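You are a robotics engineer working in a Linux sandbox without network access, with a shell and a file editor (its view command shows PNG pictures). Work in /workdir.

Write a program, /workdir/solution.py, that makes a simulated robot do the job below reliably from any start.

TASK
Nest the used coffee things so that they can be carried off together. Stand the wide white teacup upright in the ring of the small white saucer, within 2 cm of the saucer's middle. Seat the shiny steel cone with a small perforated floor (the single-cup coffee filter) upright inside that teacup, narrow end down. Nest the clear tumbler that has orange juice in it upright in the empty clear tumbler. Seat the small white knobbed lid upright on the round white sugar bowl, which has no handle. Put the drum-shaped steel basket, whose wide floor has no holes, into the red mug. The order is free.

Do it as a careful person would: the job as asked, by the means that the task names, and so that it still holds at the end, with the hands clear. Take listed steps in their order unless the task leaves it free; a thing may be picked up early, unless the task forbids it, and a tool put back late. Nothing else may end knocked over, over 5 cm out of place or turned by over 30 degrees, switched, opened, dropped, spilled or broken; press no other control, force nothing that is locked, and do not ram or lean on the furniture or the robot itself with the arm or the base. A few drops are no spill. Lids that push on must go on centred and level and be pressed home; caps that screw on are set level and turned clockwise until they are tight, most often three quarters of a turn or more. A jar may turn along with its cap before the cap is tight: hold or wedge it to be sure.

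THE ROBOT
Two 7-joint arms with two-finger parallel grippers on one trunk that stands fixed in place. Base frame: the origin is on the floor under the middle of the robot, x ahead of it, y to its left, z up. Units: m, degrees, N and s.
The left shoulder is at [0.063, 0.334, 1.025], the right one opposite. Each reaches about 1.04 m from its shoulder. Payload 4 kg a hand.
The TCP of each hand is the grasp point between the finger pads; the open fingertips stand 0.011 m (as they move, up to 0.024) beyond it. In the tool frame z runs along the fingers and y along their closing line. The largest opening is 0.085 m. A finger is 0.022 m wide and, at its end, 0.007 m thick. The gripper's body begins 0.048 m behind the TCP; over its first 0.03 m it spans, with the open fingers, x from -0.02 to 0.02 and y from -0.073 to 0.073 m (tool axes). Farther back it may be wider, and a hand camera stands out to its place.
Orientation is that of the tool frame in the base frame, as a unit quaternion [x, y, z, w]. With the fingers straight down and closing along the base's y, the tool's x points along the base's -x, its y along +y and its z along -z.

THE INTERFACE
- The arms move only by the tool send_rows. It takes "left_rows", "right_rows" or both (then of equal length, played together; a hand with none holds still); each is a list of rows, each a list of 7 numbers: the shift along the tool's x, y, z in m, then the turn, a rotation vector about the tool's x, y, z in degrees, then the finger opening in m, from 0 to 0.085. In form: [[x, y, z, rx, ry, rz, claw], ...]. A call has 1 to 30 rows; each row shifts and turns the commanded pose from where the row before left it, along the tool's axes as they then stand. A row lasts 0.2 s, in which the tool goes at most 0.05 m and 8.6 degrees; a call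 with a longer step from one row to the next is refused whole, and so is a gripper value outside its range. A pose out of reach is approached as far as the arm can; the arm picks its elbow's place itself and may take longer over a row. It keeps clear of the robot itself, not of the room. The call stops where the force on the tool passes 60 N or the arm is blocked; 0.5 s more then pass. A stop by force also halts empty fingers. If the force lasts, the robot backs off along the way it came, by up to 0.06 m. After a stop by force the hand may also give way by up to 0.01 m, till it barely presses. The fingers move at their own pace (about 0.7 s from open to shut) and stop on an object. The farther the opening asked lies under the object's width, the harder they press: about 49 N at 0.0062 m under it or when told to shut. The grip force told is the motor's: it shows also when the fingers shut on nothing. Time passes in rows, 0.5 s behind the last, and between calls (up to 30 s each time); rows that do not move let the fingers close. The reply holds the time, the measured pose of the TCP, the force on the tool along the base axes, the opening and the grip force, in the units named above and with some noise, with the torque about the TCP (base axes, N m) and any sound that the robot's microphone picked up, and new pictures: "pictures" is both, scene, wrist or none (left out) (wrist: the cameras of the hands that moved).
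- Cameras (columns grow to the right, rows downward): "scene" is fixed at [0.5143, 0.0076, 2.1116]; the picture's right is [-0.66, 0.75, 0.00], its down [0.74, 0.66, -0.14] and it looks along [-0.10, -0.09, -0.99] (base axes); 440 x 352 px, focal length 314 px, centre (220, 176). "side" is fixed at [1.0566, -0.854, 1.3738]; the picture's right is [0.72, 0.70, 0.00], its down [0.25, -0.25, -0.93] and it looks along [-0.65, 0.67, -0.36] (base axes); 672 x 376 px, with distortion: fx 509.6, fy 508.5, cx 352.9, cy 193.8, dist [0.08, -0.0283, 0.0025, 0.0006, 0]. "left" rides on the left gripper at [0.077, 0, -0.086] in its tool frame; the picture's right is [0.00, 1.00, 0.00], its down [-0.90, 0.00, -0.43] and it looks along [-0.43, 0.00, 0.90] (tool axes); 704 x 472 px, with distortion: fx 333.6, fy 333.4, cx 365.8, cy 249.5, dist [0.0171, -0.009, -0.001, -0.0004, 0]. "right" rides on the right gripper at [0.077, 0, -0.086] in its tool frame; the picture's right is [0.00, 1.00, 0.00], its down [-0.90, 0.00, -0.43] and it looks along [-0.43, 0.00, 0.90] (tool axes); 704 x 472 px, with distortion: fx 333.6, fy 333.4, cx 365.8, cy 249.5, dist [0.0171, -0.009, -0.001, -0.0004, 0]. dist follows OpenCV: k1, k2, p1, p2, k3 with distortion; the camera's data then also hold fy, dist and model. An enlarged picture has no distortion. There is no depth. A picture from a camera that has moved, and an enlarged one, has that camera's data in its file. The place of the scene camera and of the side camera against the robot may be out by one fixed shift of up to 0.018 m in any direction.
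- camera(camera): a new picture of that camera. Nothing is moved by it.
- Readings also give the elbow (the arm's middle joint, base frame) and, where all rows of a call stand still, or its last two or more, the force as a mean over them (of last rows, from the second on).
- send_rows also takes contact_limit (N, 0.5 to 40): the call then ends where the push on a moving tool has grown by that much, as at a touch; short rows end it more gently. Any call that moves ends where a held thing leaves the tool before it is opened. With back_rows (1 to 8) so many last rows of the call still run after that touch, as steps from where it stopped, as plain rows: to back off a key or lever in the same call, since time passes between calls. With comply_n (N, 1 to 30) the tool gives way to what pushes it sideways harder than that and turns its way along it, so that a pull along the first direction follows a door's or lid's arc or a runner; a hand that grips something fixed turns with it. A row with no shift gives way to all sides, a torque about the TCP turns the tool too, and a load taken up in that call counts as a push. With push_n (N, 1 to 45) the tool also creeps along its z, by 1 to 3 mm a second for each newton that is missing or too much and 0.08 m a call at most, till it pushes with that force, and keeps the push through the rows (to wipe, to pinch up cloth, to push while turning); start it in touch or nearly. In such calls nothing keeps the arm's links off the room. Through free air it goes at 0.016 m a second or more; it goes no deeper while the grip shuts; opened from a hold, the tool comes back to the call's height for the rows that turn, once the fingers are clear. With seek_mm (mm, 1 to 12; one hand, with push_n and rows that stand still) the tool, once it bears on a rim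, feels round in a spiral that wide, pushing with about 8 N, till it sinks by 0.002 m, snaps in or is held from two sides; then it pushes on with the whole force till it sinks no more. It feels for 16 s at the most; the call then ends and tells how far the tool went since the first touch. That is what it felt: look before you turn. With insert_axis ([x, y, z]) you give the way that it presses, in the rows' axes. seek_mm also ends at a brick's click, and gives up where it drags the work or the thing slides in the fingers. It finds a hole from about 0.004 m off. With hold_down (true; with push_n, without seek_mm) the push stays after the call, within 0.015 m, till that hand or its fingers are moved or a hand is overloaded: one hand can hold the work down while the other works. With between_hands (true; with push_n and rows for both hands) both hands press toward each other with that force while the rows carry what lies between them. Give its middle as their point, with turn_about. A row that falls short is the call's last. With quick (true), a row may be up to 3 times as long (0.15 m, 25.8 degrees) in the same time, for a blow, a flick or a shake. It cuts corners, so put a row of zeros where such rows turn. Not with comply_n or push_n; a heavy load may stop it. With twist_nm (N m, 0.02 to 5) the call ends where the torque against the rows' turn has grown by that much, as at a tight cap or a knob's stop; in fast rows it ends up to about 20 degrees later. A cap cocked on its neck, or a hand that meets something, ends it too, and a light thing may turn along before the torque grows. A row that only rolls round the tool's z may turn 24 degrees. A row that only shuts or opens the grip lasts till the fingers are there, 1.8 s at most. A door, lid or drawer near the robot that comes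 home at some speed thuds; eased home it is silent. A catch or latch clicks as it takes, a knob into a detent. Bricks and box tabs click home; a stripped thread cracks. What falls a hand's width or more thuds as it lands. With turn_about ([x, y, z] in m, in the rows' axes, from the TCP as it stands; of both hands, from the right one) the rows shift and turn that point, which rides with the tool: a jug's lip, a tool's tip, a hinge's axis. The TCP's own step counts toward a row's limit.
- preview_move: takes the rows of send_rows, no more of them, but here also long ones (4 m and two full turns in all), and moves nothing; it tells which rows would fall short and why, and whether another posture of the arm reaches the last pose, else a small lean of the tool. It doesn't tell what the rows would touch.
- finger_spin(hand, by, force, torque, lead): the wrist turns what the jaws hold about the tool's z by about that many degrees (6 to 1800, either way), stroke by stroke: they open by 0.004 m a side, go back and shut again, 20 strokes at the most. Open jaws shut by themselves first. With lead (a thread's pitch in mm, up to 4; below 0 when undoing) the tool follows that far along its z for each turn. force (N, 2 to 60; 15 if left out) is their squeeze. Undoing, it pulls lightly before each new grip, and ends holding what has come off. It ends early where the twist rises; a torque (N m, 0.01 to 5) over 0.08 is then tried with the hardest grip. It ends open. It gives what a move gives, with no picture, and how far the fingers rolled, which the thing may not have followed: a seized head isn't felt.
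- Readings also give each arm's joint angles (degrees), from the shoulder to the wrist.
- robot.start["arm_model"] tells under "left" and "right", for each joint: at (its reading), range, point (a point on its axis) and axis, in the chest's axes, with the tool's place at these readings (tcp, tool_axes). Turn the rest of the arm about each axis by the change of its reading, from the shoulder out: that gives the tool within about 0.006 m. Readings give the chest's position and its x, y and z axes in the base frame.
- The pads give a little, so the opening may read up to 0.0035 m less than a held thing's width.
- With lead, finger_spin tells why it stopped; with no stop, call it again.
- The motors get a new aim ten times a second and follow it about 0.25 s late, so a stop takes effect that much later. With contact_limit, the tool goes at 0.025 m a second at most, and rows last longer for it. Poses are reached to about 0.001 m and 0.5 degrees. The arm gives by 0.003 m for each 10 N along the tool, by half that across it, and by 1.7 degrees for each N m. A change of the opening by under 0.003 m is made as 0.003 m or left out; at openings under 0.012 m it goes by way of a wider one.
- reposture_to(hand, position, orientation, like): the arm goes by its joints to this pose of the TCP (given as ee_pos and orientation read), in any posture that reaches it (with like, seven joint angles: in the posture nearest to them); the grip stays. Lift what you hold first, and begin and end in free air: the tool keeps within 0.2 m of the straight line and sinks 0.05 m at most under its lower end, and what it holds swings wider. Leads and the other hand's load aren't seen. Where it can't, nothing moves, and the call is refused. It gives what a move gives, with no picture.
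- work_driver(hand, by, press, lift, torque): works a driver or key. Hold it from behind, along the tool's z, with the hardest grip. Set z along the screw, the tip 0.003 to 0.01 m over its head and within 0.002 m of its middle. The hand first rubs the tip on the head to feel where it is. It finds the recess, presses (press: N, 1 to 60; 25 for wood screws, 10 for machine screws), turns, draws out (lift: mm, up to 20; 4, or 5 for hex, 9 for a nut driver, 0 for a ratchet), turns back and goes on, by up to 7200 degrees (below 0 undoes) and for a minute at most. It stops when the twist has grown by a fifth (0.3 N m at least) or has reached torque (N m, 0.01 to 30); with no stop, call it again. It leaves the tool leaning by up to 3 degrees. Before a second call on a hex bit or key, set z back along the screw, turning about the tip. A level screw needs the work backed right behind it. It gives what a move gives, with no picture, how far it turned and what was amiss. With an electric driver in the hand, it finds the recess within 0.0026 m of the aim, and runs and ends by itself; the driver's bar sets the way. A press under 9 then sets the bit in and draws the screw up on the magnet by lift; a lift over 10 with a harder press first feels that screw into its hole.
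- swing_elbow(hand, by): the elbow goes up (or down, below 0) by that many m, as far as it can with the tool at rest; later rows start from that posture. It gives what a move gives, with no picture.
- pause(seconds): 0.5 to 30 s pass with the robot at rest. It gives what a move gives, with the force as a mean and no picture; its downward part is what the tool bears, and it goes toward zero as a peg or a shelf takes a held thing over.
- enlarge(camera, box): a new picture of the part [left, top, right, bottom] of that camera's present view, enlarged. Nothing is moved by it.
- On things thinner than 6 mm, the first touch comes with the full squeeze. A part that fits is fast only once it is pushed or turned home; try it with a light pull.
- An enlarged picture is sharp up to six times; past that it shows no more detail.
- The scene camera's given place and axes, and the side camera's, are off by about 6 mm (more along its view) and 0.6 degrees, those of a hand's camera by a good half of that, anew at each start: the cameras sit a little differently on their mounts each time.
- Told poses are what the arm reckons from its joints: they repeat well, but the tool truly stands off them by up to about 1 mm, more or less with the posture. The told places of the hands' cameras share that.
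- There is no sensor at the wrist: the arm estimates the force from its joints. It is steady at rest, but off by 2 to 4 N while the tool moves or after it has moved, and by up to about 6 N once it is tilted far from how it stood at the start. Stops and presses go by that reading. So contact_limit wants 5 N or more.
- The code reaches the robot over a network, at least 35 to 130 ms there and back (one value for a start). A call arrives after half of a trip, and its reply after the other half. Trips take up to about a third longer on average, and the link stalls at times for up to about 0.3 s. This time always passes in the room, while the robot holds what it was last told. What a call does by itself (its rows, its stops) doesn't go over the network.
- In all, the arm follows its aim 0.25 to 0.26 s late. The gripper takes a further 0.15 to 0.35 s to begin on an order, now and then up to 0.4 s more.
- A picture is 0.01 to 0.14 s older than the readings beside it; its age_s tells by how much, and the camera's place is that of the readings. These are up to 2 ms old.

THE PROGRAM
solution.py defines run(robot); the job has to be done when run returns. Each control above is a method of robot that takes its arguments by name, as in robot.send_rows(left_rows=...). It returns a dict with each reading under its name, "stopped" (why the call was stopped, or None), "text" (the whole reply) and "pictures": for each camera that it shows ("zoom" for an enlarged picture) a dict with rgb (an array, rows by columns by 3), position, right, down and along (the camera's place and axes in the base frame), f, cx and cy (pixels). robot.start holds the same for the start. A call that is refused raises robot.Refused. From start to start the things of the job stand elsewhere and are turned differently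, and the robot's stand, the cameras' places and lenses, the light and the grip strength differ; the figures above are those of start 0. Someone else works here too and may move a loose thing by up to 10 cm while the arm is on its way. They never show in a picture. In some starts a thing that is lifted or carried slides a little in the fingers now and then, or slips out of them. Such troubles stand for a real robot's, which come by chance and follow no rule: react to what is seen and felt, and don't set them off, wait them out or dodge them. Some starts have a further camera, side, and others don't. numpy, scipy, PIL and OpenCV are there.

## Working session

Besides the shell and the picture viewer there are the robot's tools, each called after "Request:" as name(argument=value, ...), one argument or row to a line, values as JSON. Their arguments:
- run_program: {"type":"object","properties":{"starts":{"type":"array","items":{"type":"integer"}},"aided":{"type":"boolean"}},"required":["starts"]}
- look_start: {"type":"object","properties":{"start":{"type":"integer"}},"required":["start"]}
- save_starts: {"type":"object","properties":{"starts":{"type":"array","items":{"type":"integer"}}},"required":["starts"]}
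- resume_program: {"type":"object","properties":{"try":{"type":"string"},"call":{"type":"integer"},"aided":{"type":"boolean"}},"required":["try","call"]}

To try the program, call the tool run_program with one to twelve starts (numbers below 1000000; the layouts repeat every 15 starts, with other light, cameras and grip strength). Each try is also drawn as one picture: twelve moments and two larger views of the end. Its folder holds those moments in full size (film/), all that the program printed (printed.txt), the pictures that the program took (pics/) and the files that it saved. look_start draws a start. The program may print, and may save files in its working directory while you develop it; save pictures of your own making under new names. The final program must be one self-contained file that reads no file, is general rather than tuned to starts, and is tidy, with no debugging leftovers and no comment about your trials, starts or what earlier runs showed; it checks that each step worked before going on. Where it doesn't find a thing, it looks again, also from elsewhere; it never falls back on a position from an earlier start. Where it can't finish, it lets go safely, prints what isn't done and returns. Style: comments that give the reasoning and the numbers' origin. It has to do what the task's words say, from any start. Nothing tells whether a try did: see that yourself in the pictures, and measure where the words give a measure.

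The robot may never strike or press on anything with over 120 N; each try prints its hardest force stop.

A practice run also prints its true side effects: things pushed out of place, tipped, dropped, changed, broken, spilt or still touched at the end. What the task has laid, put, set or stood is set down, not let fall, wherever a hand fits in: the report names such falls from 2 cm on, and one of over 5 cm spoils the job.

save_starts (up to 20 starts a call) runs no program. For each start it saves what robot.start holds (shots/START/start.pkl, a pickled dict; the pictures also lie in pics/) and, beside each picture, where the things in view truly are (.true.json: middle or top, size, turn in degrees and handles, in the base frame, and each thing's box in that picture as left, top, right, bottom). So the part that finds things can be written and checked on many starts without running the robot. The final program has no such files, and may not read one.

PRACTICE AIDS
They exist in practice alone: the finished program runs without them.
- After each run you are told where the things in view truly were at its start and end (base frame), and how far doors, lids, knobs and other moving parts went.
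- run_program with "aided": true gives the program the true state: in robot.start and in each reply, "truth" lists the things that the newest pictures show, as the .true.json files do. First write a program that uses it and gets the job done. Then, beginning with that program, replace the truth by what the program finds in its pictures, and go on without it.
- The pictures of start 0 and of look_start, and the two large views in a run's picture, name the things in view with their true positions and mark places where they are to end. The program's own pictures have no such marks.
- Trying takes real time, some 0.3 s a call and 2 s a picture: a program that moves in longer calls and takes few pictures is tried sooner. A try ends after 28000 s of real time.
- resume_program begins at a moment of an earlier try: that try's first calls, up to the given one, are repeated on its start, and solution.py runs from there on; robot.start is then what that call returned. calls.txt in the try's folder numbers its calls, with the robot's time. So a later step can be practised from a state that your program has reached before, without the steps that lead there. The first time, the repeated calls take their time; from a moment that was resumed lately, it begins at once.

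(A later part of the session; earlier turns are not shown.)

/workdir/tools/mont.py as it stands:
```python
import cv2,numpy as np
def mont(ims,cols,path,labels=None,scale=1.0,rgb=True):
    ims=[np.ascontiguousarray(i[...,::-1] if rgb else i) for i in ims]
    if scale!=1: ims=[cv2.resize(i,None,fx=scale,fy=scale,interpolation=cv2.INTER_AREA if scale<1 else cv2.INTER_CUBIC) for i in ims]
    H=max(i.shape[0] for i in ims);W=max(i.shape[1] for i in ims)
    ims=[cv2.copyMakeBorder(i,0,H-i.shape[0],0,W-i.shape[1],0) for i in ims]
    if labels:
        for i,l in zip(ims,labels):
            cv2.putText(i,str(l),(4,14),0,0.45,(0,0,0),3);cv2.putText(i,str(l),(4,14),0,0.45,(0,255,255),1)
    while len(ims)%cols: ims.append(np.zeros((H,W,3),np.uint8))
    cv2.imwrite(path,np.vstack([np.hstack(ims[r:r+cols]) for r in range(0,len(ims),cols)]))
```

```bash
cd /workdir && cat tools/harness.py tools/load.py tools/build.sh; ls runs | tail -20; ls runs/010_start30 | head -20
```

```text
# ======================= development harness =======================
import pickle as _pk, time as _tm, traceback as _tb, builtins as _bi, sys as _sys
_NAME={'teacup':'teacup','saucer':'saucer','single filter basket':'cone','blind filter basket':'drum','sugar bowl lid':'lid','sugar bowl':'bowl','tumbler':'glass','mug':'mug'}
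_S={'truth':[],'t':0,'views':[],'known':{},'n':0,'fits':[]}
_LOG=open('log.txt','w')
def _log(*a): _LOG.write(f"[{_S['n']} {_S['t']:.1f}] "+' '.join(map(str,a))+'\n'); _LOG.flush()
def print(*a): _log('PRINT',*a); _bi.print(*a)
def _r(v,n=1,k=1000): return np.round(np.asarray(v,float)*k,n).tolist()
def _truth(T):
    out=[]
    for t in T or []:
        if 'centre' not in t or t['name'] not in _NAME: continue
        c=np.array(t['centre'],float);k=_NAME[t['name']]
        if k in('teacup','mug') and t.get('handles'):
            u=c[:2]-np.array(t['handles'][0][:2]);c[:2]+=u/np.linalg.norm(u)*(0.012 if k=='teacup' else 0.018)
        out.append((k,c,t['tilt'],t['foot_top_z']))
    return out
def _true(kind,p):
    L=[t for t in _S['truth'] if t[0]==kind.replace('juice','glass')]
    return min(L,key=lambda t:np.linalg.norm(t[1]-p)) if L else None
class _Robot:
    def __init__(s,r): s.r=r; s.start=r.start; s.Refused=r.Refused; _S['truth']=_truth(r.start.get('truth')); _S['raw']=r.start.get('truth')
    def __getattr__(s,name):
        def call(**k):
            rep=getattr(s.r,name)(**k); _S['n']+=1; _S['t']=rep.get('t',_S['t'])
            old=_S['truth']; _S['truth']=_truth(rep.get('truth')); _S['raw']=rep.get('truth')
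            if name=='send_rows':
                h='left' if 'left_rows' in k else 'right'; rows=k[h+'_rows']; p=np.array(rep[h+'_ee_pos'])
                who=_sys._getframe(2).f_code.co_name+'<'+_sys._getframe(3).f_code.co_name
                ch=''
                for t in _S['truth']:
                    o=[q for q in old if q[0]==t[0]]
                    if o and min(np.linalg.norm(q[1]-t[1])+abs(q[2]-t[2])*0.001 for q in o)>0.0019: ch+=f" *{t[0]} {t[1].round(3).tolist()} tilt {t[2]} foot {t[3][0]}"
                extra=[l for l in rep['text'].split('\n') if 'sound' in l.lower() or 'heard' in l.lower()]
                _log(f"  {h[0]} {who} n={len(rows)} p={p.round(4).tolist()} gap={rep[h+'_finger_gap']} gf={rep[h+'_gripper_force']} F={rep[h+'_contact_force']}",('STOP '+rep['stopped'][:150]) if rep['stopped'] else '',ch,*extra)
            return rep
        return call
_view0=Hand.view
def _view(s,reply=None):
    reply=reply or s.robot.camera(camera=s.name)
    v=_view0(s,reply); v.idx=len(_S['views'])
    _S['views'].append(dict(pic=reply['pictures'][s.name],hand=s.name,tcp=s.tcp,tool=s.tool,gap=s.gap,truth=_S['raw'],carried=s.carried,call=_S['n'],who=_sys._getframe(1).f_code.co_name+'<'+_sys._getframe(2).f_code.co_name))
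    return v
Hand.view=_view
_fit0=fit
def fit(thing,views,*a,**k):
    r,sc=_fit0(thing,views,*a,**k); who=_sys._getframe(1).f_code.co_name
    if who!='search':
        c=r.at(r.shape.height/2); t=_true(r.kind,c)
        _S['fits'].append(dict(who=who,kind=r.kind,views=[v.idx for v in views],foot0=thing.foot,axis0=thing.axis,foot=r.foot,axis=r.axis,score=sc,args=a))
        _log(f"fit {who} {r.kind} v{[v.idx for v in views]} score {sc:.2f} moved {_r(c-thing.at(r.shape.height/2))} tilt {r.tilt:.1f}",'' if t is None else f"| err {_r(c-t[1])} true tilt {t[2]}")
    return r,sc
fit.__doc__=None
_search0=search
def search(kind,views,*a):
    r=_search0(kind,views,*a)
    if r is None: _log('search',kind,'NONE',[v.idx for v in views])
    else:
        c=r.at(r.shape.height/2); t=_true(kind,c); _log('search',kind,r.foot.round(4).tolist(),r.handle,'' if t is None else f"err {_r(c-t[1])}")
    return r
_plan0=plan
def plan(hands,thing,*a):
    r=_plan0(hands,thing,*a); _log('PLAN',thing.kind,r[0].name,*r[1:]); return r
_run0=run
def run(robot):
    _j0=Job.__init__
    def _j(s,r): _j0(s,r); _S['job']=s
    Job.__init__=_j
    try: _run0(_Robot(robot))
    except Exception: _log(_tb.format_exc()); _bi.print(_tb.format_exc()[-600:])
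    finally:
        j=_S['job']; _log('END',sorted(j.done),j.counter)
        _pk.dump(dict(views=_S['views'],fits=_S['fits'],mounts={h.name:h.mount for h in j.hands},counter=j.counter),open('dev.pkl','wb'))
import pickle, numpy as np, glob, sys, time, cv2
sys.path.insert(0,'/workdir/tools')
from mont import mont
np.set_printoptions(linewidth=200,suppress=True)
NAME={'teacup':'teacup','saucer':'saucer','single filter basket':'cone','blind filter basket':'drum','sugar bowl lid':'lid','sugar bowl':'bowl','tumbler':'glass','mug':'mug'}
def source(parts=None):
    ns={}
    exec(''.join(open(f).read() for f in sorted(glob.glob('/workdir/src/*.py')) if parts is None or f.split('/')[-1][0] in parts),ns)
    return ns
def truth(T):
    out=[]
    for t in T or []:
        if 'centre' not in t or t['name'] not in NAME: continue
        c=np.array(t['centre'],float);k=NAME[t['name']];hd=None
        if k in('teacup','mug'):
            u=c[:2]-np.array(t['handles'][0][:2]);c[:2]+=u/np.linalg.norm(u)*(0.012 if k=='teacup' else 0.018); hd=np.degrees(np.arctan2(-u[1],-u[0]))
        out.append((k,c,t['tilt'],hd))
    return out
#!/bin/sh
cd /workdir; cat src/*.py > solution.py
[ "$1" = dev ] && cat tools/harness.py >> solution.py
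python -c "import ast;ast.parse(open('/workdir/solution.py').read())" && wc -l solution.py
003_start0
004_start0
005_start0
006_start0
007_start0
008_start0
009_start16
009_start17
009_start18
009_start19
009_start21
009_start22
009_start23
009_start24
009_start25
009_start27
009_start28
009_start29
010_start30
010_start31
calls.txt
dev.pkl
film
film.png
log.txt
pics
printed.txt
solution.py
```

Request:
run_program(
  starts=[32,33,34,35,36,37,38,39,40,41,42,43],
  aided=true,
)

```text
start 32: the program ran to its end; ended at 385 s after 248 calls; force stops 0; side effects: none; picture: runs/011_start32/film.png
truly, at the start (base frame, m): teacup middle [0.375, 0.248, 0.941], turned -90.0 degrees; saucer middle [0.522, 0.191, 0.92], turned 0.0 degrees; single filter basket middle [0.388, 0.072, 0.923], turned -169.0 degrees; teacup top [0.375, 0.26, 0.917], turned -90.0 degrees; sugar bowl lid middle [0.41, -0.07, 0.928], turned -90.0 degrees; sugar bowl middle [0.547, -0.008, 0.942], turned -71.0 degrees; tumbler middle [0.477, -0.186, 0.956], turned 99.0 degrees; tumbler middle [0.457, -0.319, 0.956], turned -105.0 degrees; blind filter basket middle [0.57, -0.25, 0.922], turned -90.0 degrees; mug middle [0.494, -0.49, 0.957], turned -54.0 degrees
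truly, at the end (base frame, m): teacup middle [0.522, 0.18, 0.947], turned -91.0 degrees; saucer middle [0.522, 0.191, 0.92], turned 0.0 degrees; single filter basket middle [0.521, 0.192, 0.936], turned 162.0 degrees; teacup top [0.522, 0.192, 0.923], turned -91.0 degrees; sugar bowl lid middle [0.547, -0.008, 0.986], turned -75.0 degrees; sugar bowl middle [0.547, -0.008, 0.942], turned -71.0 degrees; tumbler middle [0.457, -0.318, 1.03], turned 98.0 degrees; tumbler middle [0.457, -0.318, 0.956], turned -91.0 degrees; blind filter basket middle [0.479, -0.474, 0.935], turned -102.0 degrees; mug middle [0.493, -0.489, 0.957], turned -51.0 degrees; teaspoon middle [0.645, 0.47, 0.917], turned -87.0 degrees
truly, parts that move: kitchen scale tare button slides from 0 (shut) to 2 (open) mm: -0 at the start, -0 to -0 on the way, -0 at the end; steam wand turns from 0 (shut) to 38 (open) degrees: -0 at the start, -0 to -0 on the way, -0 at the end
Setback: the drum basket did not go into the red mug.
Setback: the fingers met something over the drum basket.
Setback: the drum basket is not to be seen.
Not done: the drum basket is not seated in or on the red mug.

start 33: the program ran to its end; ended at 264 s after 175 calls; force stops 0; side effects: none; picture: runs/011_start33/film.png
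truly, at the start (base frame, m): teacup middle [0.549, 0.385, 0.941], turned -90.0 degrees; saucer middle [0.572, 0.196, 0.92], turned -179.0 degrees; single filter basket middle [0.436, 0.122, 0.923], turned 163.0 degrees; teacup top [0.549, 0.397, 0.917], turned -90.0 degrees; sugar bowl lid middle [0.441, 0.01, 0.928], turned -55.0 degrees; sugar bowl middle [0.584, 0.03, 0.942], turned -126.0 degrees; tumbler middle [0.433, -0.182, 0.956], turned -66.0 degrees; tumbler middle [0.578, -0.377, 0.956], turned -139.0 degrees; blind filter basket middle [0.587, -0.176, 0.922], turned 151.0 degrees; mug middle [0.445, -0.437, 0.957], turned 103.0 degrees
truly, at the end (base frame, m): teacup middle [0.572, 0.184, 0.947], turned -90.0 degrees; saucer middle [0.572, 0.196, 0.92], turned -179.0 degrees; single filter basket middle [0.572, 0.197, 0.936], turned 134.0 degrees; teacup top [0.572, 0.196, 0.923], turned -90.0 degrees; sugar bowl lid middle [0.584, 0.03, 0.986], turned -55.0 degrees; sugar bowl middle [0.584, 0.03, 0.942], turned -126.0 degrees; tumbler middle [0.576, -0.379, 1.03], turned -79.0 degrees; tumbler middle [0.576, -0.379, 0.956], turned -130.0 degrees; blind filter basket middle [0.446, -0.453, 0.935], turned 139.0 degrees; mug middle [0.445, -0.437, 0.957], turned 103.0 degrees
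truly, parts that move: power button slides from 0 (shut) to 2 (open) mm: -0 at the start, -0 to -0 on the way, -0 at the end; one-cup button slides from 0 (shut) to 2 (open) mm: -0 at the start, -0 to -0 on the way, -0 at the end; two-cup button slides from 0 (shut) to 2 (open) mm: -0 at the start, -0 to -0 on the way, -0 at the end; hot water button slides from 0 (shut) to 2 (open) mm: -0 at the start, -0 to -0 on the way, -0 at the end; grind size dial turns from 0 (shut) to 120 (open) degrees: 60 at the start, 60 to 60 on the way, 60 at the end; kitchen scale tare button slides from 0 (shut) to 2 (open) mm: -0 at the start, -0 to -0 on the way, -0 at the end; steam knob turns from 0 (shut) to 90 (open) degrees: 0 at the start, 0 to 0 on the way, 0 at the end; steam wand turns from 0 (shut) to 38 (open) degrees: -0 at the start, -0 to -0 on the way, -0 at the end
Setback: the tumbler with juice did not go into the empty tumbler.

start 34: the program ran to its end; ended at 405 s after 259 calls; force stops 0; side effects: none; picture: runs/011_start34/film.png
truly, at the start (base frame, m): teacup middle [0.447, 0.538, 0.941], turned -90.0 degrees; saucer middle [0.669, 0.279, 0.92], turned -88.0 degrees; single filter basket middle [0.449, 0.158, 0.923], turned 78.0 degrees; teacup top [0.447, 0.55, 0.917], turned -90.0 degrees; sugar bowl lid middle [0.478, 0.044, 0.928], turned -144.0 degrees; sugar bowl middle [0.6, 0.03, 0.942], turned -90.0 degrees; tumbler middle [0.446, -0.113, 0.956], turned 73.0 degrees; tumbler middle [0.481, -0.452, 0.956], turned -17.0 degrees; blind filter basket middle [0.603, -0.088, 0.922], turned 113.0 degrees; mug middle [0.595, -0.29, 0.957], turned -155.0 degrees
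truly, at the end (base frame, m): teacup middle [0.665, 0.268, 0.947], turned -106.0 degrees; saucer middle [0.669, 0.279, 0.92], turned -89.0 degrees; single filter basket middle [0.668, 0.281, 0.936], turned 118.0 degrees; teacup top [0.669, 0.28, 0.923], turned -106.0 degrees; sugar bowl lid middle [0.6, 0.029, 0.986], turned -143.0 degrees; sugar bowl middle [0.6, 0.03, 0.942], turned -90.0 degrees; tumbler middle [0.482, -0.452, 1.03], turned 71.0 degrees; tumbler middle [0.482, -0.452, 0.956], turned -4.0 degrees; blind filter basket middle [0.608, -0.285, 0.938], turned 156.0 degrees; mug middle [0.593, -0.291, 0.957], turned -156.0 degrees
truly, parts that move: two-cup button slides from 0 (shut) to 2 (open) mm: -0 at the start, -0 to -0 on the way, -0 at the end; hot water button slides from 0 (shut) to 2 (open) mm: -0 at the start, -0 to -0 on the way, -0 at the end; steam knob turns from 0 (shut) to 90 (open) degrees: 0 at the start, 0 to 0 on the way, 0 at the end; kitchen scale tare button slides from 0 (shut) to 2 (open) mm: -0 at the start, -0 to -0 on the way, -0 at the end; steam wand turns from 0 (shut) to 38 (open) degrees: -0 at the start, -0 to -0 on the way, -0 at the end
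Setback: the drum basket is not where it was.
Setback: the drum basket is not to be seen.
Setback: the left arm fell short.
Not done: the drum basket is not seated in or on the red mug.

start 35: the program ran to its end; ended at 422 s after 289 calls; force stops 0; side effects: none; picture: runs/011_start35/film.png
truly, at the start (base frame, m): teacup middle [0.444, 0.386, 0.941], turned -90.0 degrees; saucer middle [0.578, 0.157, 0.92], turned 5.0 degrees; single filter basket middle [0.432, 0.061, 0.923], turned -26.0 degrees; teacup top [0.444, 0.398, 0.917], turned -90.0 degrees; sugar bowl lid middle [0.46, -0.07, 0.928], turned -90.0 degrees; sugar bowl middle [0.584, -0.018, 0.942], turned -33.0 degrees; tumbler middle [0.519, -0.17, 0.956], turned 5.0 degrees; tumbler middle [0.477, -0.492, 0.956], turned 140.0 degrees; blind filter basket middle [0.626, -0.219, 0.922], turned -3.0 degrees; mug middle [0.55, -0.366, 0.957], turned 9.0 degrees
truly, at the end (base frame, m): teacup middle [0.573, 0.147, 0.947], turned -108.0 degrees; saucer middle [0.578, 0.157, 0.92], turned 5.0 degrees; single filter basket middle [0.576, 0.158, 0.936], turned -77.0 degrees; teacup top [0.576, 0.158, 0.923], turned -108.0 degrees; sugar bowl lid middle [0.584, -0.018, 0.986], turned -72.0 degrees; sugar bowl middle [0.584, -0.018, 0.942], turned -33.0 degrees; tumbler middle [0.476, -0.493, 1.03], turned -22.0 degrees; tumbler middle [0.476, -0.493, 0.956], turned 154.0 degrees; blind filter basket middle [0.529, -0.366, 0.935], turned 7.0 degrees; mug middle [0.548, -0.366, 0.957], turned 9.0 degrees
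truly, parts that move: power button slides from 0 (shut) to 2 (open) mm: -0 at the start, -0 to -0 on the way, -0 at the end; one-cup button slides from 0 (shut) to 2 (open) mm: -0 at the start, -0 to -0 on the way, -0 at the end; two-cup button slides from 0 (shut) to 2 (open) mm: -0 at the start, -0 to -0 on the way, -0 at the end; grind size dial turns from 0 (shut) to 120 (open) degrees: 60 at the start, 60 to 60 on the way, 60 at the end; hot water button slides from 0 (shut) to 2 (open) mm: -0 at the start, -0 to -0 on the way, -0 at the end; grind button slides from 0 (shut) to 2 (open) mm: -0 at the start, -0 to -0 on the way, -0 at the end; kitchen scale tare button slides from 0 (shut) to 2 (open) mm: -0 at the start, -0 to -0 on the way, -0 at the end; steam knob turns from 0 (shut) to 90 (open) degrees: 0 at the start, 0 to 0 on the way, 0 at the end
Setback: the fingers met something over the drum basket.
Setback: the drum basket is not to be seen.
Setback: the left arm fell short.
Setback: the tumbler with juice did not go into the empty tumbler.
Not done: the drum basket is not seated in or on the red mug.

start 36: the program ran to its end; ended at 325 s after 223 calls; force stops 0; side effects: none; picture: runs/011_start36/film.png
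truly, at the start (base frame, m): teacup middle [0.428, 0.287, 0.941], turned -90.0 degrees; saucer middle [0.58, 0.18, 0.92], turned -90.0 degrees; single filter basket middle [0.449, 0.059, 0.923], turned -79.0 degrees; teacup top [0.428, 0.299, 0.917], turned -90.0 degrees; sugar bowl lid middle [0.423, -0.077, 0.928], turned -170.0 degrees; sugar bowl middle [0.58, -0.04, 0.942], turned 5.0 degrees; tumbler middle [0.489, -0.219, 0.956], turned -173.0 degrees; tumbler middle [0.453, -0.47, 0.956], turned -74.0 degrees; blind filter basket middle [0.622, -0.158, 0.922], turned 95.0 degrees; mug middle [0.566, -0.619, 0.957], turned 71.0 degrees
truly, at the end (base frame, m): teacup middle [0.58, 0.169, 0.947], turned -90.0 degrees; saucer middle [0.58, 0.18, 0.92], turned -90.0 degrees; single filter basket middle [0.579, 0.182, 0.936], turned -106.0 degrees; teacup top [0.58, 0.181, 0.923], turned -90.0 degrees; sugar bowl lid middle [0.581, -0.04, 0.986], turned -170.0 degrees; sugar bowl middle [0.58, -0.04, 0.942], turned 5.0 degrees; tumbler middle [0.452, -0.467, 1.03], turned -175.0 degrees; tumbler middle [0.451, -0.467, 0.956], turned -67.0 degrees; blind filter basket middle [0.556, -0.639, 0.935], turned 150.0 degrees; mug middle [0.564, -0.62, 0.957], turned 71.0 degrees
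truly, parts that move: two-cup button slides from 0 (shut) to 2 (open) mm: -0 at the start, -0 to -0 on the way, -0 at the end; kitchen scale tare button slides from 0 (shut) to 2 (open) mm: -0 at the start, -0 to -0 on the way, -0 at the end; steam knob turns from 0 (shut) to 90 (open) degrees: 0 at the start, 0 to 0 on the way, 0 at the end; steam wand turns from 0 (shut) to 38 (open) degrees: -0 at the start, -0 to -0 on the way, -0 at the end
Setback: the drum basket did not go into the red mug.
Setback: the drum basket did not go into the red mug.
Setback: the drum basket did not go into the red mug.
Not done: the drum basket is not seated in or on the red mug.

start 37: the program ran to its end; ended at 515 s after 292 calls; force stops 0; side effects: glass is still touched; picture: runs/011_start37/film.png
truly, at the start (base frame, m): teacup middle [0.455, 0.646, 0.941], turned -90.0 degrees; saucer middle [0.654, 0.388, 0.92], turned -172.0 degrees; single filter basket middle [0.602, 0.144, 0.923], turned -81.0 degrees; teacup top [0.455, 0.658, 0.917], turned -90.0 degrees; sugar bowl lid middle [0.436, 0.049, 0.928], turned -126.0 degrees; sugar bowl middle [0.567, 0.027, 0.942], turned 15.0 degrees; tumbler middle [0.46, -0.112, 0.956], turned -144.0 degrees; tumbler middle [0.437, -0.244, 0.956], turned -14.0 degrees; blind filter basket middle [0.609, -0.098, 0.922], turned 114.0 degrees; mug middle [0.506, -0.371, 0.957], turned -30.0 degrees
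truly, at the end (base frame, m): teacup middle [0.652, 0.377, 0.947], turned -104.0 degrees; saucer middle [0.654, 0.388, 0.92], turned -172.0 degrees; single filter basket middle [0.655, 0.39, 0.936], turned -34.0 degrees; teacup top [0.655, 0.389, 0.923], turned -104.0 degrees; sugar bowl lid middle [0.569, 0.025, 0.991], turned -126.0 degrees; sugar bowl middle [0.568, 0.027, 0.942], turned 14.0 degrees; tumbler middle [0.343, -0.48, 1.191], turned 179.0 degrees; tumbler middle [0.437, -0.244, 0.956], turned -14.0 degrees; blind filter basket middle [0.482, -0.364, 0.935], turned 163.0 degrees; mug middle [0.502, -0.37, 0.957], turned -23.0 degrees
truly, parts that move: hot water button slides from 0 (shut) to 2 (open) mm: -0 at the start, -0 to -0 on the way, -0 at the end; grind size dial turns from 0 (shut) to 120 (open) degrees: 60 at the start, 60 to 60 on the way, 60 at the end; steam knob turns from 0 (shut) to 90 (open) degrees: 0 at the start, 0 to 0 on the way, 0 at the end; kitchen scale tare button slides from 0 (shut) to 2 (open) mm: -0 at the start, -0 to -0 on the way, -0 at the end; steam wand turns from 0 (shut) to 38 (open) degrees: -0 at the start, -0 to -0 on the way, -0 at the end
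Setback: the fingers did not close on the lid.
Setback: the drum basket did not go into the red mug.
Setback: the right arm was stopped: stopped in row 5 (right hand): the held thing left the tool; the commanded pose is now the measured one.
Setback: the tumbler with juice is not where it was.
Setback: the tumbler with juice is not to be seen.
Setback: the left arm fell short.
Not done: the tumbler with juice is not seated in or on the empty tumbler.

start 38: the program ran to its end; ended at 402 s after 259 calls; force stops 0; side effects: none; picture: runs/011_start38/film.png
truly, at the start (base frame, m): teacup middle [0.536, 0.519, 0.941], turned -90.0 degrees; saucer middle [0.58, 0.18, 0.92], turned -90.0 degrees; single filter basket middle [0.614, 0.041, 0.923], turned -49.0 degrees; teacup top [0.536, 0.531, 0.917], turned -90.0 degrees; sugar bowl lid middle [0.443, 0.032, 0.928], turned -89.0 degrees; sugar bowl middle [0.594, -0.123, 0.942], turned 4.0 degrees; tumbler middle [0.49, -0.188, 0.956], turned -179.0 degrees; tumbler middle [0.629, -0.404, 0.956], turned -150.0 degrees; blind filter basket middle [0.62, -0.239, 0.922], turned -3.0 degrees; mug middle [0.531, -0.555, 0.957], turned 33.0 degrees
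truly, at the end (base frame, m): teacup middle [0.577, 0.168, 0.947], turned -105.0 degrees; saucer middle [0.58, 0.18, 0.92], turned -90.0 degrees; single filter basket middle [0.581, 0.179, 0.936], turned -3.0 degrees; teacup top [0.58, 0.18, 0.923], turned -105.0 degrees; sugar bowl lid middle [0.595, -0.123, 0.986], turned -89.0 degrees; sugar bowl middle [0.594, -0.123, 0.942], turned 4.0 degrees; tumbler middle [0.63, -0.406, 1.03], turned 180.0 degrees; tumbler middle [0.63, -0.406, 0.956], turned -136.0 degrees; blind filter basket middle [0.513, -0.562, 0.935], turned 33.0 degrees; mug middle [0.53, -0.555, 0.957], turned 32.0 degrees
truly, parts that move: grind size dial turns from 0 (shut) to 120 (open) degrees: 60 at the start, 60 to 60 on the way, 60 at the end; kitchen scale tare button slides from 0 (shut) to 2 (open) mm: -0 at the start, -0 to -0 on the way, -0 at the end; steam knob turns from 0 (shut) to 90 (open) degrees: 0 at the start, 0 to 0 on the way, 0 at the end; steam wand turns from 0 (shut) to 38 (open) degrees: -0 at the start, -0 to -0 on the way, -0 at the end
Setback: the drum basket is not where it was.
Setback: the drum basket is not to be seen.
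Setback: the left arm fell short.
Not done: the drum basket is not seated in or on the red mug.

start 39: the program ran to its end; ended at 284 s after 193 calls; force stops 0; side effects: glass tipped; spilled 34 ml or g; glass was dropped, not set down; something was spilt; picture: runs/011_start39/film.png
truly, at the start (base frame, m): teacup middle [0.631, 0.483, 0.941], turned -90.0 degrees; saucer middle [0.506, 0.295, 0.92], turned 90.0 degrees; single filter basket middle [0.553, 0.086, 0.923], turned 147.0 degrees; teacup top [0.631, 0.495, 0.917], turned -90.0 degrees; sugar bowl lid middle [0.51, -0.02, 0.928], turned -90.0 degrees; sugar bowl middle [0.67, 0.043, 0.942], turned 3.0 degrees; tumbler middle [0.497, -0.129, 0.956], turned 117.0 degrees; tumbler middle [0.524, -0.485, 0.956], turned -161.0 degrees; blind filter basket middle [0.655, -0.145, 0.922], turned 147.0 degrees; mug middle [0.635, -0.333, 0.957], turned 4.0 degrees
truly, at the end (base frame, m): teacup middle [0.507, 0.284, 0.947], turned -88.0 degrees; saucer middle [0.506, 0.295, 0.92], turned 90.0 degrees; single filter basket middle [0.507, 0.296, 0.936], turned -151.0 degrees; teacup top [0.507, 0.296, 0.923], turned -88.0 degrees; sugar bowl lid middle [0.67, 0.043, 0.986], turned -75.0 degrees; sugar bowl middle [0.67, 0.043, 0.942], turned 3.0 degrees; tumbler middle [0.551, -0.227, 0.948], turned 36.0 degrees; tumbler middle [0.525, -0.485, 0.956], turned -161.0 degrees; blind filter basket middle [0.617, -0.334, 0.965], turned 149.0 degrees; mug middle [0.635, -0.333, 0.957], turned 4.0 degrees
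truly, parts that move: power button slides from 0 (shut) to 2 (open) mm: -0 at the start, -0 to -0 on the way, -0 at the end; one-cup button slides from 0 (shut) to 2 (open) mm: -0 at the start, -0 to -0 on the way, -0 at the end; two-cup button slides from 0 (shut) to 2 (open) mm: -0 at the start, -0 to -0 on the way, -0 at the end; hot water button slides from 0 (shut) to 2 (open) mm: -0 at the start, -0 to -0 on the way, -0 at the end; grind size dial turns from 0 (shut) to 120 (open) degrees: 60 at the start, 60 to 60 on the way, 60 at the end; steam knob turns from 0 (shut) to 90 (open) degrees: 0 at the start, 0 to 0 on the way, 0 at the end; steam wand turns from 0 (shut) to 38 (open) degrees: -0 at the start, -0 to -0 on the way, -0 at the end
Setback: the tumbler with juice did not go into the empty tumbler.
Setback: the tumbler with juice did not go into the empty tumbler.
Setback: the right arm was stopped: stopped in row 5 (right hand): the held thing left the tool; the commanded pose is now the measured one.
Setback: the tumbler with juice is not where it was.
Not done: the tumbler with juice is not seated in or on the empty tumbler.

start 40: the program ran to its end; ended at 526 s after 347 calls; force stops 0; side effects: none; picture: runs/011_start40/film.png
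truly, at the start (base frame, m): teacup middle [0.537, 0.575, 0.941], turned -90.0 degrees; saucer middle [0.487, 0.4, 0.92], turned -42.0 degrees; single filter basket middle [0.574, 0.039, 0.923], turned -158.0 degrees; teacup top [0.537, 0.587, 0.917], turned -90.0 degrees; sugar bowl lid middle [0.513, 0.203, 0.928], turned -21.0 degrees; sugar bowl middle [0.609, -0.072, 0.942], turned -97.0 degrees; tumbler middle [0.466, -0.128, 0.956], turned -75.0 degrees; tumbler middle [0.445, -0.403, 0.956], turned -107.0 degrees; blind filter basket middle [0.611, -0.189, 0.922], turned -51.0 degrees; mug middle [0.585, -0.462, 0.957], turned -36.0 degrees
truly, at the end (base frame, m): teacup middle [0.483, 0.39, 0.947], turned -105.0 degrees; saucer middle [0.487, 0.4, 0.92], turned -42.0 degrees; single filter basket middle [0.525, 0.013, 0.923], turned -158.0 degrees; teacup top [0.486, 0.402, 0.923], turned -105.0 degrees; sugar bowl lid middle [0.515, 0.204, 0.928], turned -16.0 degrees; sugar bowl middle [0.609, -0.072, 0.942], turned -97.0 degrees; tumbler middle [0.477, -0.13, 0.956], turned -131.0 degrees; tumbler middle [0.445, -0.403, 0.956], turned -107.0 degrees; blind filter basket middle [0.567, -0.451, 0.935], turned -58.0 degrees; mug middle [0.584, -0.461, 0.957], turned -36.0 degrees
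truly, parts that move: hot water button slides from 0 (shut) to 2 (open) mm: -0 at the start, -0 to -0 on the way, -0 at the end; grind size dial turns from 0 (shut) to 120 (open) degrees: 60 at the start, 60 to 60 on the way, 60 at the end; steam knob turns from 0 (shut) to 90 (open) degrees: 0 at the start, 0 to 0 on the way, 0 at the end; kitchen scale tare button slides from 0 (shut) to 2 (open) mm: -0 at the start, -0 to -0 on the way, -0 at the end; steam wand turns from 0 (shut) to 38 (open) degrees: -0 at the start, -0 to -0 on the way, -0 at the end
Setback: the cone filter is not where it was.
Setback: the left arm fell short.
Setback: the left arm fell short.
Setback: the left arm fell short.
Setback: the left arm fell short.
Setback: the left arm fell short.
Setback: the left arm fell short.
Setback: the left arm fell short.
Setback: the fingers met something over the drum basket.
Setback: the left arm fell short.
Setback: the left arm fell short.
Setback: the tumbler with juice did not go into the empty tumbler.
Setback: the tumbler with juice did not go into the empty tumbler.
Setback: the tumbler with juice did not go into the empty tumbler.
Setback: the tumbler with juice did not go into the empty tumbler.
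Not done: the cone filter is not seated in or on the teacup.
Not done: the lid is not seated in or on the sugar bowl.
Not done: the drum basket is not seated in or on the red mug.
Not done: the tumbler with juice is not seated in or on the empty tumbler.

start 41: the program ran to its end; ended at 223 s after 150 calls; force stops 0; side effects: none; picture: runs/011_start41/film.png
truly, at the start (base frame, m): teacup middle [0.445, 0.489, 0.941], turned -90.0 degrees; saucer middle [0.458, 0.301, 0.92], turned -82.0 degrees; single filter basket middle [0.569, 0.083, 0.923], turned -94.0 degrees; teacup top [0.445, 0.501, 0.917], turned -90.0 degrees; sugar bowl lid middle [0.451, -0.02, 0.928], turned -1.0 degrees; sugar bowl middle [0.455, 0.152, 0.942], turned -4.0 degrees; tumbler middle [0.455, -0.159, 0.956], turned 72.0 degrees; tumbler middle [0.441, -0.421, 0.956], turned -19.0 degrees; blind filter basket middle [0.618, -0.169, 0.922], turned -84.0 degrees; mug middle [0.586, -0.464, 0.957], turned 27.0 degrees
truly, at the end (base frame, m): teacup middle [0.458, 0.29, 0.947], turned -90.0 degrees; saucer middle [0.458, 0.301, 0.92], turned -82.0 degrees; single filter basket middle [0.457, 0.303, 0.936], turned -34.0 degrees; teacup top [0.458, 0.302, 0.923], turned -90.0 degrees; sugar bowl lid middle [0.456, 0.152, 0.986], turned -1.0 degrees; sugar bowl middle [0.455, 0.152, 0.942], turned -4.0 degrees; tumbler middle [0.441, -0.421, 1.03], turned 71.0 degrees; tumbler middle [0.441, -0.421, 0.956], turned -5.0 degrees; blind filter basket middle [0.569, -0.472, 0.965], turned -101.0 degrees; mug middle [0.586, -0.464, 0.957], turned 27.0 degrees
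truly, parts that move: power button slides from 0 (shut) to 2 (open) mm: -0 at the start, -0 to -0 on the way, -0 at the end; one-cup button slides from 0 (shut) to 2 (open) mm: -0 at the start, -0 to -0 on the way, -0 at the end; two-cup button slides from 0 (shut) to 2 (open) mm: -0 at the start, -0 to -0 on the way, -0 at the end; hot water button slides from 0 (shut) to 2 (open) mm: -0 at the start, -0 to -0 on the way, -0 at the end; grind size dial turns from 0 (shut) to 120 (open) degrees: 60 at the start, 60 to 60 on the way, 60 at the end; kitchen scale tare button slides from 0 (shut) to 2 (open) mm: -0 at the start, -0 to -0 on the way, -0 at the end; steam knob turns from 0 (shut) to 90 (open) degrees: 0 at the start, 0 to 0 on the way, 0 at the end; steam wand turns from 0 (shut) to 38 (open) degrees: -0 at the start, -0 to -0 on the way, -0 at the end

start 42: the program ran to its end; ended at 380 s after 251 calls; force stops 0; side effects: none; picture: runs/011_start42/film.png
truly, at the start (base frame, m): teacup middle [0.613, 0.372, 0.941], turned -90.0 degrees; saucer middle [0.737, 0.223, 0.92], turned -91.0 degrees; single filter basket middle [0.502, 0.141, 0.923], turned 131.0 degrees; teacup top [0.613, 0.384, 0.917], turned -90.0 degrees; sugar bowl lid middle [0.559, 0.0, 0.928], turned -111.0 degrees; sugar bowl middle [0.672, 0.018, 0.942], turned -179.0 degrees; tumbler middle [0.52, -0.138, 0.956], turned -127.0 degrees; tumbler middle [0.655, -0.394, 0.956], turned 166.0 degrees; blind filter basket middle [0.673, -0.151, 0.922], turned -80.0 degrees; mug middle [0.494, -0.415, 0.957], turned -173.0 degrees
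truly, at the end (base frame, m): teacup middle [0.736, 0.212, 0.947], turned -90.0 degrees; saucer middle [0.737, 0.223, 0.92], turned -91.0 degrees; single filter basket middle [0.611, 0.381, 0.923], turned 119.0 degrees; teacup top [0.736, 0.224, 0.923], turned -90.0 degrees; sugar bowl lid middle [0.559, 0.0, 0.928], turned -111.0 degrees; sugar bowl middle [0.672, 0.018, 0.942], turned -179.0 degrees; tumbler middle [0.655, -0.394, 1.03], turned -152.0 degrees; tumbler middle [0.655, -0.394, 0.956], turned -180.0 degrees; blind filter basket middle [0.509, -0.415, 0.935], turned -101.0 degrees; mug middle [0.494, -0.415, 0.957], turned -173.0 degrees
truly, parts that move: power button slides from 0 (shut) to 2 (open) mm: -0 at the start, -0 to -0 on the way, -0 at the end; one-cup button slides from 0 (shut) to 2 (open) mm: -0 at the start, -0 to -0 on the way, -0 at the end; two-cup button slides from 0 (shut) to 2 (open) mm: -0 at the start, -0 to -0 on the way, -0 at the end; hot water button slides from 0 (shut) to 2 (open) mm: -0 at the start, -0 to -0 on the way, -0 at the end; grind size dial turns from 0 (shut) to 120 (open) degrees: 60 at the start, 60 to 60 on the way, 60 at the end; steam knob turns from 0 (shut) to 90 (open) degrees: 0 at the start, 0 to 0 on the way, 0 at the end; top drawer slides from 0 (shut) to 475 (open) mm: 0 at the start, 0 to 0 on the way, 0 at the end; steam wand turns from 0 (shut) to 38 (open) degrees: -0 at the start, -0 to -0 on the way, -0 at the end
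Setback: the teacup is not where it was.
Setback: the left arm fell short.
Setback: the left arm fell short.
Setback: the left arm fell short.
Setback: the left arm fell short.
Setback: the drum basket is not where it was.
Setback: the left arm fell short.
Setback: the left arm fell short.
Setback: the tumbler with juice did not go into the empty tumbler.
Not done: the lid is not seated in or on the sugar bowl.
Not done: the drum basket is not seated in or on the red mug.

start 43: the program ran to its end; ended at 334 s after 219 calls; force stops 0; side effects: none; picture: runs/011_start43/film.png
truly, at the start (base frame, m): teacup middle [0.492, 0.46, 0.941], turned -90.0 degrees; saucer middle [0.58, 0.28, 0.92], turned -90.0 degrees; single filter basket middle [0.472, -0.011, 0.923], turned 105.0 degrees; teacup top [0.492, 0.472, 0.917], turned -90.0 degrees; sugar bowl lid middle [0.622, -0.07, 0.928], turned -99.0 degrees; sugar bowl middle [0.595, 0.054, 0.942], turned 25.0 degrees; tumbler middle [0.418, -0.131, 0.956], turned -90.0 degrees; tumbler middle [0.452, -0.239, 0.956], turned 83.0 degrees; blind filter basket middle [0.516, -0.137, 0.922], turned -22.0 degrees; mug middle [0.605, -0.39, 0.957], turned -75.0 degrees
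truly, at the end (base frame, m): teacup middle [0.576, 0.269, 0.947], turned -108.0 degrees; saucer middle [0.58, 0.28, 0.92], turned -90.0 degrees; single filter basket middle [0.579, 0.282, 0.936], turned 159.0 degrees; teacup top [0.579, 0.281, 0.923], turned -108.0 degrees; sugar bowl lid middle [0.624, -0.073, 0.928], turned -102.0 degrees; sugar bowl middle [0.595, 0.054, 0.942], turned 25.0 degrees; tumbler middle [0.453, -0.24, 1.03], turned -138.0 degrees; tumbler middle [0.453, -0.24, 0.956], turned 97.0 degrees; blind filter basket middle [0.598, -0.373, 0.952], turned -39.0 degrees; mug middle [0.605, -0.39, 0.957], turned -75.0 degrees
truly, parts that move: one-cup button slides from 0 (shut) to 2 (open) mm: -0 at the start, -0 to -0 on the way, -0 at the end; power button slides from 0 (shut) to 2 (open) mm: -0 at the start, -0 to -0 on the way, -0 at the end; two-cup button slides from 0 (shut) to 2 (open) mm: -0 at the start, -0 to -0 on the way, -0 at the end; hot water button slides from 0 (shut) to 2 (open) mm: -0 at the start, -0 to -0 on the way, -0 at the end; grind size dial turns from 0 (shut) to 120 (open) degrees: 60 at the start, 60 to 60 on the way, 60 at the end; kitchen scale tare button slides from 0 (shut) to 2 (open) mm: -0 at the start, -0 to -0 on the way, -0 at the end; steam knob turns from 0 (shut) to 90 (open) degrees: 0 at the start, 0 to 0 on the way, 0 at the end; steam wand turns from 0 (shut) to 38 (open) degrees: -0 at the start, -0 to -0 on the way, -0 at the end
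Setback: the right arm fell short.
Setback: the right arm fell short.
Setback: the right arm fell short.
Setback: the right arm fell short.
Setback: the tumbler with juice did not go into the empty tumbler.
Not done: the lid is not seated in or on the sugar bowl.
```

```bash
cd /workdir && cat > tools/lg.sh <<'EOF'
#!/bin/sh
# usage: lg.sh run from to
awk -v a=$2 -v b=$3 '{n=substr($1,2)+0; if(n>=a&&n<=b)print}' runs/$1/log.txt | sed 's/STOP stopped in row \([0-9]*\) ([a-z]* hand): \(.\{0,28\}\)[^*]*/STOP \1 \2 /; s/, /,/g; s/gap=/g/; s/   */ /g' | cut -c1-${4:-190}
EOF
chmod +x tools/lg.sh; grep -n "left the tool\|PRINT" runs/011_start39/log.txt runs/011_start37/log.txt | cut -c1-140
```

```text
runs/011_start39/log.txt:152:[150 224.7] PRINT Setback: the tumbler with juice did not go into the empty tumbler.
runs/011_start39/log.txt:179:[174 257.4] PRINT Setback: the tumbler with juice did not go into the empty tumbler.
runs/011_start39/log.txt:190:[184 268.2]   r move<travel n=5 p=[0.5034, -0.1303, 1.1053] gap=0.0683 gf=0.1 F=[0.5, -1.5, 0.7] STOP stopped i
runs/011_start39/log.txt:197:[190 278.3] PRINT Setback: the right arm was stopped: stopped in row 5 (right hand): the held thing left the to
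runs/011_start39/log.txt:201:[192 279.3] PRINT Setback: the tumbler with juice is not where it was.
runs/011_start39/log.txt:203:[193 283.5] PRINT Not done: the tumbler with juice is not seated in or on the empty tumbler.
runs/011_start37/log.txt:84:[85 143.0] PRINT Setback: the fingers did not close on the lid.
runs/011_start37/log.txt:142:[141 211.1] PRINT Setback: the drum basket did not go into the red mug.
runs/011_start37/log.txt:179:[176 250.0]   r move<travel n=5 p=[0.4593, -0.1134, 1.0968] gap=0.0276 gf=0.0 F=[0.1, 1.4, 1.3] STOP stopped in
runs/011_start37/log.txt:187:[183 268.6] PRINT Setback: the right arm was stopped: stopped in row 5 (right hand): the held thing left the to
runs/011_start37/log.txt:191:[185 270.2] PRINT Setback: the tumbler with juice is not where it was.
runs/011_start37/log.txt:230:[251 417.4] PRINT Setback: the tumbler with juice is not to be seen.
runs/011_start37/log.txt:255:[291 511.7] PRINT Setback: the left arm fell short.
runs/011_start37/log.txt:257:[292 515.0] PRINT Not done: the tumbler with juice is not seated in or on the empty tumbler.
```

```bash
cd /workdir && tools/lg.sh 011_start39 175 193; echo; tools/lg.sh 011_start37 166 186
```

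```text
[175 258.8] r move<travel n=4 p=[0.497,-0.1292,1.085] g0.0851 gf=0.1 F=[0.4,-0.3,1.5] 
[176 258.8] fit still_there juice v[54] score 0.49 moved [6.2,-0.6,0.0] tilt 0.3 | err [0.5,0.7,5.4] true tilt 0
[177 259.9] r move<take n=2 p=[0.5026,-0.1302,1.0306] g0.0851 gf=0.1 F=[1.2,-0.9,1.1] 
[178 259.9] fit still_there juice v[55] score 0.45 moved [1.0,-0.2,0.0] tilt 0.3 | err [1.4,0.5,5.4] true tilt 0
[179 260.8] r move<take n=1 p=[0.503,-0.1309,1.0224] g0.0851 gf=0.0 F=[1.2,0.7,1.0] 
[180 262.8] r feel<take n=7 p=[0.5037,-0.13,0.9956] g0.0851 gf=0.0 F=[0.8,-1.3,1.8] 
[181 264.9] r fingers<take n=3 p=[0.5038,-0.1301,0.9954] g0.0791 gf=37.8 F=[0.9,-1.9,1.8] 
[182 266.2] r move<take n=4 p=[0.5033,-0.1301,1.015] g0.0791 gf=37.5 F=[1.7,-1.5,-4.8] *glass [0.502,-0.131,0.976] tilt 0 foot 0.93
[183 266.2] fit check_load juice v[56] score 0.41 moved [-1.3,-0.9,-4.5] tilt 1.2 | err [-0.4,-0.5,0.5] true tilt 0
[184 268.2] r move<travel n=5 p=[0.5034,-0.1303,1.1053] g0.0683 gf=0.1 F=[0.5,-1.5,0.7] STOP 5 the held thing left the tool *glass [0.546,-0.215,0.95] tilt 86 foot 0.893
[185 269.8] r move<travel n=4 p=[0.504,-0.1295,1.0095] g0.0 gf=30.1 F=[2.0,-0.6,0.7] *glass [0.551,-0.227,0.948] tilt 87 foot 0.892
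[186 270.6] r move<put_back n=1 p=[0.505,-0.1296,1.0209] g0.0 gf=30.7 F=[-0.3,0.7,-0.7] 
[187 273.8] r feel<put_back n=13 p=[0.5043,-0.1302,0.9955] g0.0 gf=30.3 F=[0.7,-0.5,3.1] 
[188 275.9] r fingers<let_go n=3 p=[0.5042,-0.1302,0.9955] g0.0851 gf=0.1 F=[1.1,-0.2,3.4] 
[189 277.3] r move<let_go n=4 p=[0.5038,-0.1293,1.0255] g0.0851 gf=0.0 F=[0.5,-0.3,0.4] 
[190 278.3] r move<let_go n=2 p=[0.5038,-0.1297,1.0859] g0.0851 gf=0.0 F=[-0.3,-1.3,0.6] 
[190 278.3] PRINT Setback: the right arm was stopped: stopped in row 5 (right hand): the held thing left the tool; the commanded pose is now the measured one.
[190 278.3] PLAN juice right 15 1 195 180
[191 279.3] r move<travel n=2 p=[0.5039,-0.1308,1.0801] g0.0851 gf=0.1 F=[0.4,-1.8,0.5] 
[192 279.3] fit still_there juice v[57] score 0.06 moved [-2.5,-3.8,-0.0] tilt 0.0 | err [-50.3,92.2,9.0] true tilt 87
[192 279.3] PRINT Setback: the tumbler with juice is not where it was.
[193 283.5] r move<travel n=10 p=[0.3317,-0.4811,1.2204] g0.0851 gf=0.0 F=[-0.5,-1.7,0.7] 
[193 283.5] PRINT Not done: the tumbler with juice is not seated in or on the empty tumbler.
[193 283.5] END ['cone','drum','lid','teacup'] 0.9102171854470259

[166 238.4] fit inspect drum v[52,53] score 0.65 moved [-5.6,-2.1,-10.5] tilt 6.8 | err [0.7,-0.5,20.8] true tilt 14
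[166 238.4] PLAN juice right 0 1 210 195
[167 240.9] r move<travel n=8 p=[0.4602,-0.1118,1.0801] g0.0853 gf=0.0 F=[-1.4,1.3,-0.2] 
[168 240.9] fit still_there juice v[54] score 0.64 moved [0.1,-0.5,0.0] tilt 0.0 | err [0.0,-1.0,0.0] true tilt 0
[169 242.0] r move<take n=2 p=[0.4601,-0.1141,1.0251] g0.0853 gf=0.2 F=[-0.6,0.6,1.0] 
[170 242.0] fit still_there juice v[55] score 0.52 moved [-0.0,-0.4,0.0] tilt 0.0 | err [-0.0,-1.4,0.0] true tilt 0
[171 242.8] r move<take n=1 p=[0.4606,-0.1129,1.0169] g0.0853 gf=0.2 F=[-0.5,0.9,2.4] 
[172 244.8] r feel<take n=7 p=[0.4594,-0.1133,0.99] g0.0853 gf=0.0 F=[0.0,1.0,1.8] 
[173 246.9] r fingers<take n=3 p=[0.4594,-0.1133,0.9905] g0.0788 gf=45.5 F=[-0.5,1.8,0.8] 
[174 248.2] r move<take n=4 p=[0.4591,-0.1137,1.0102] g0.0788 gf=45.9 F=[-0.6,0.8,-3.5] *glass [0.46,-0.113,0.976] tilt 0 foot 0.93
[175 248.2] fit check_load juice v[56] score 0.53 moved [-3.4,-3.1,-1.4] tilt 4.1 | err [-3.7,-3.9,-1.7] true tilt 0
[176 250.0] r move<travel n=5 p=[0.4593,-0.1134,1.0968] g0.0276 gf=0.0 F=[0.1,1.4,1.3] STOP 5 the held thing left the tool *glass [0.462,-0.117,0.956] tilt 0 foot 0.91
[177 250.8] r move<travel n=1 p=[0.4589,-0.1133,1.1027] g0.0 gf=26.3 F=[0.0,1.6,1.0] 
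[178 251.5] r move<travel n=1 p=[0.4589,-0.1133,1.1024] g0.0 gf=26.1 F=[0.0,1.5,1.1] 
[179 253.7] r move<put_back n=8 p=[0.4596,-0.1135,1.0101] g0.0 gf=26.0 F=[0.4,0.8,1.5] 
[180 256.6] r feel<put_back n=12 p=[0.4602,-0.1137,0.9867] g0.0 gf=26.4 F=[-0.2,1.5,-0.2] 
[181 263.2] r fingers<let_go n=3 p=[0.4598,-0.113,0.9866] g0.0428 gf=0.0 F=[-0.8,1.8,-0.3] *glass [0.459,-0.113,0.956] tilt 0 foot 0.91
[182 265.8] r move<let_go n=3 p=[0.46,-0.1134,1.0154] g0.0428 gf=0.1 F=[0.0,1.3,-2.0] *glass [0.459,-0.114,0.985] tilt 0 foot 0.938
[183 268.6] r move<let_go n=2 p=[0.4599,-0.1132,1.0758] g0.0428 gf=0.1 F=[-1.0,-0.2,-0.8] *glass [0.459,-0.114,1.045] tilt 0 foot 0.999
[183 268.6] PRINT Setback: the right arm was stopped: stopped in row 5 (right hand): the held thing left the tool; the commanded pose is now the measured one.
[183 268.6] PLAN juice right 0 1 210 195
[184 270.2] r move<travel n=1 p=[0.4609,-0.1137,1.0759] g0.0428 gf=0.1 F=[-0.4,0.2,-0.7] 
[185 270.2] fit still_there juice v[57] score 0.20 moved [-8.9,-5.6,-0.0] tilt 0.2 | err [-8.0,-5.6,-93.8] true tilt 1
[185 270.2] PRINT Setback: the tumbler with juice is not where it was.
[186 272.8] r move<travel n=6 p=[0.2825,-0.2594,1.1492] g0.0428 gf=0.1 F=[-0.8,1.7,-2.3] *glass [0.291,-0.255,1.12] tilt 20 foot 1.063
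```

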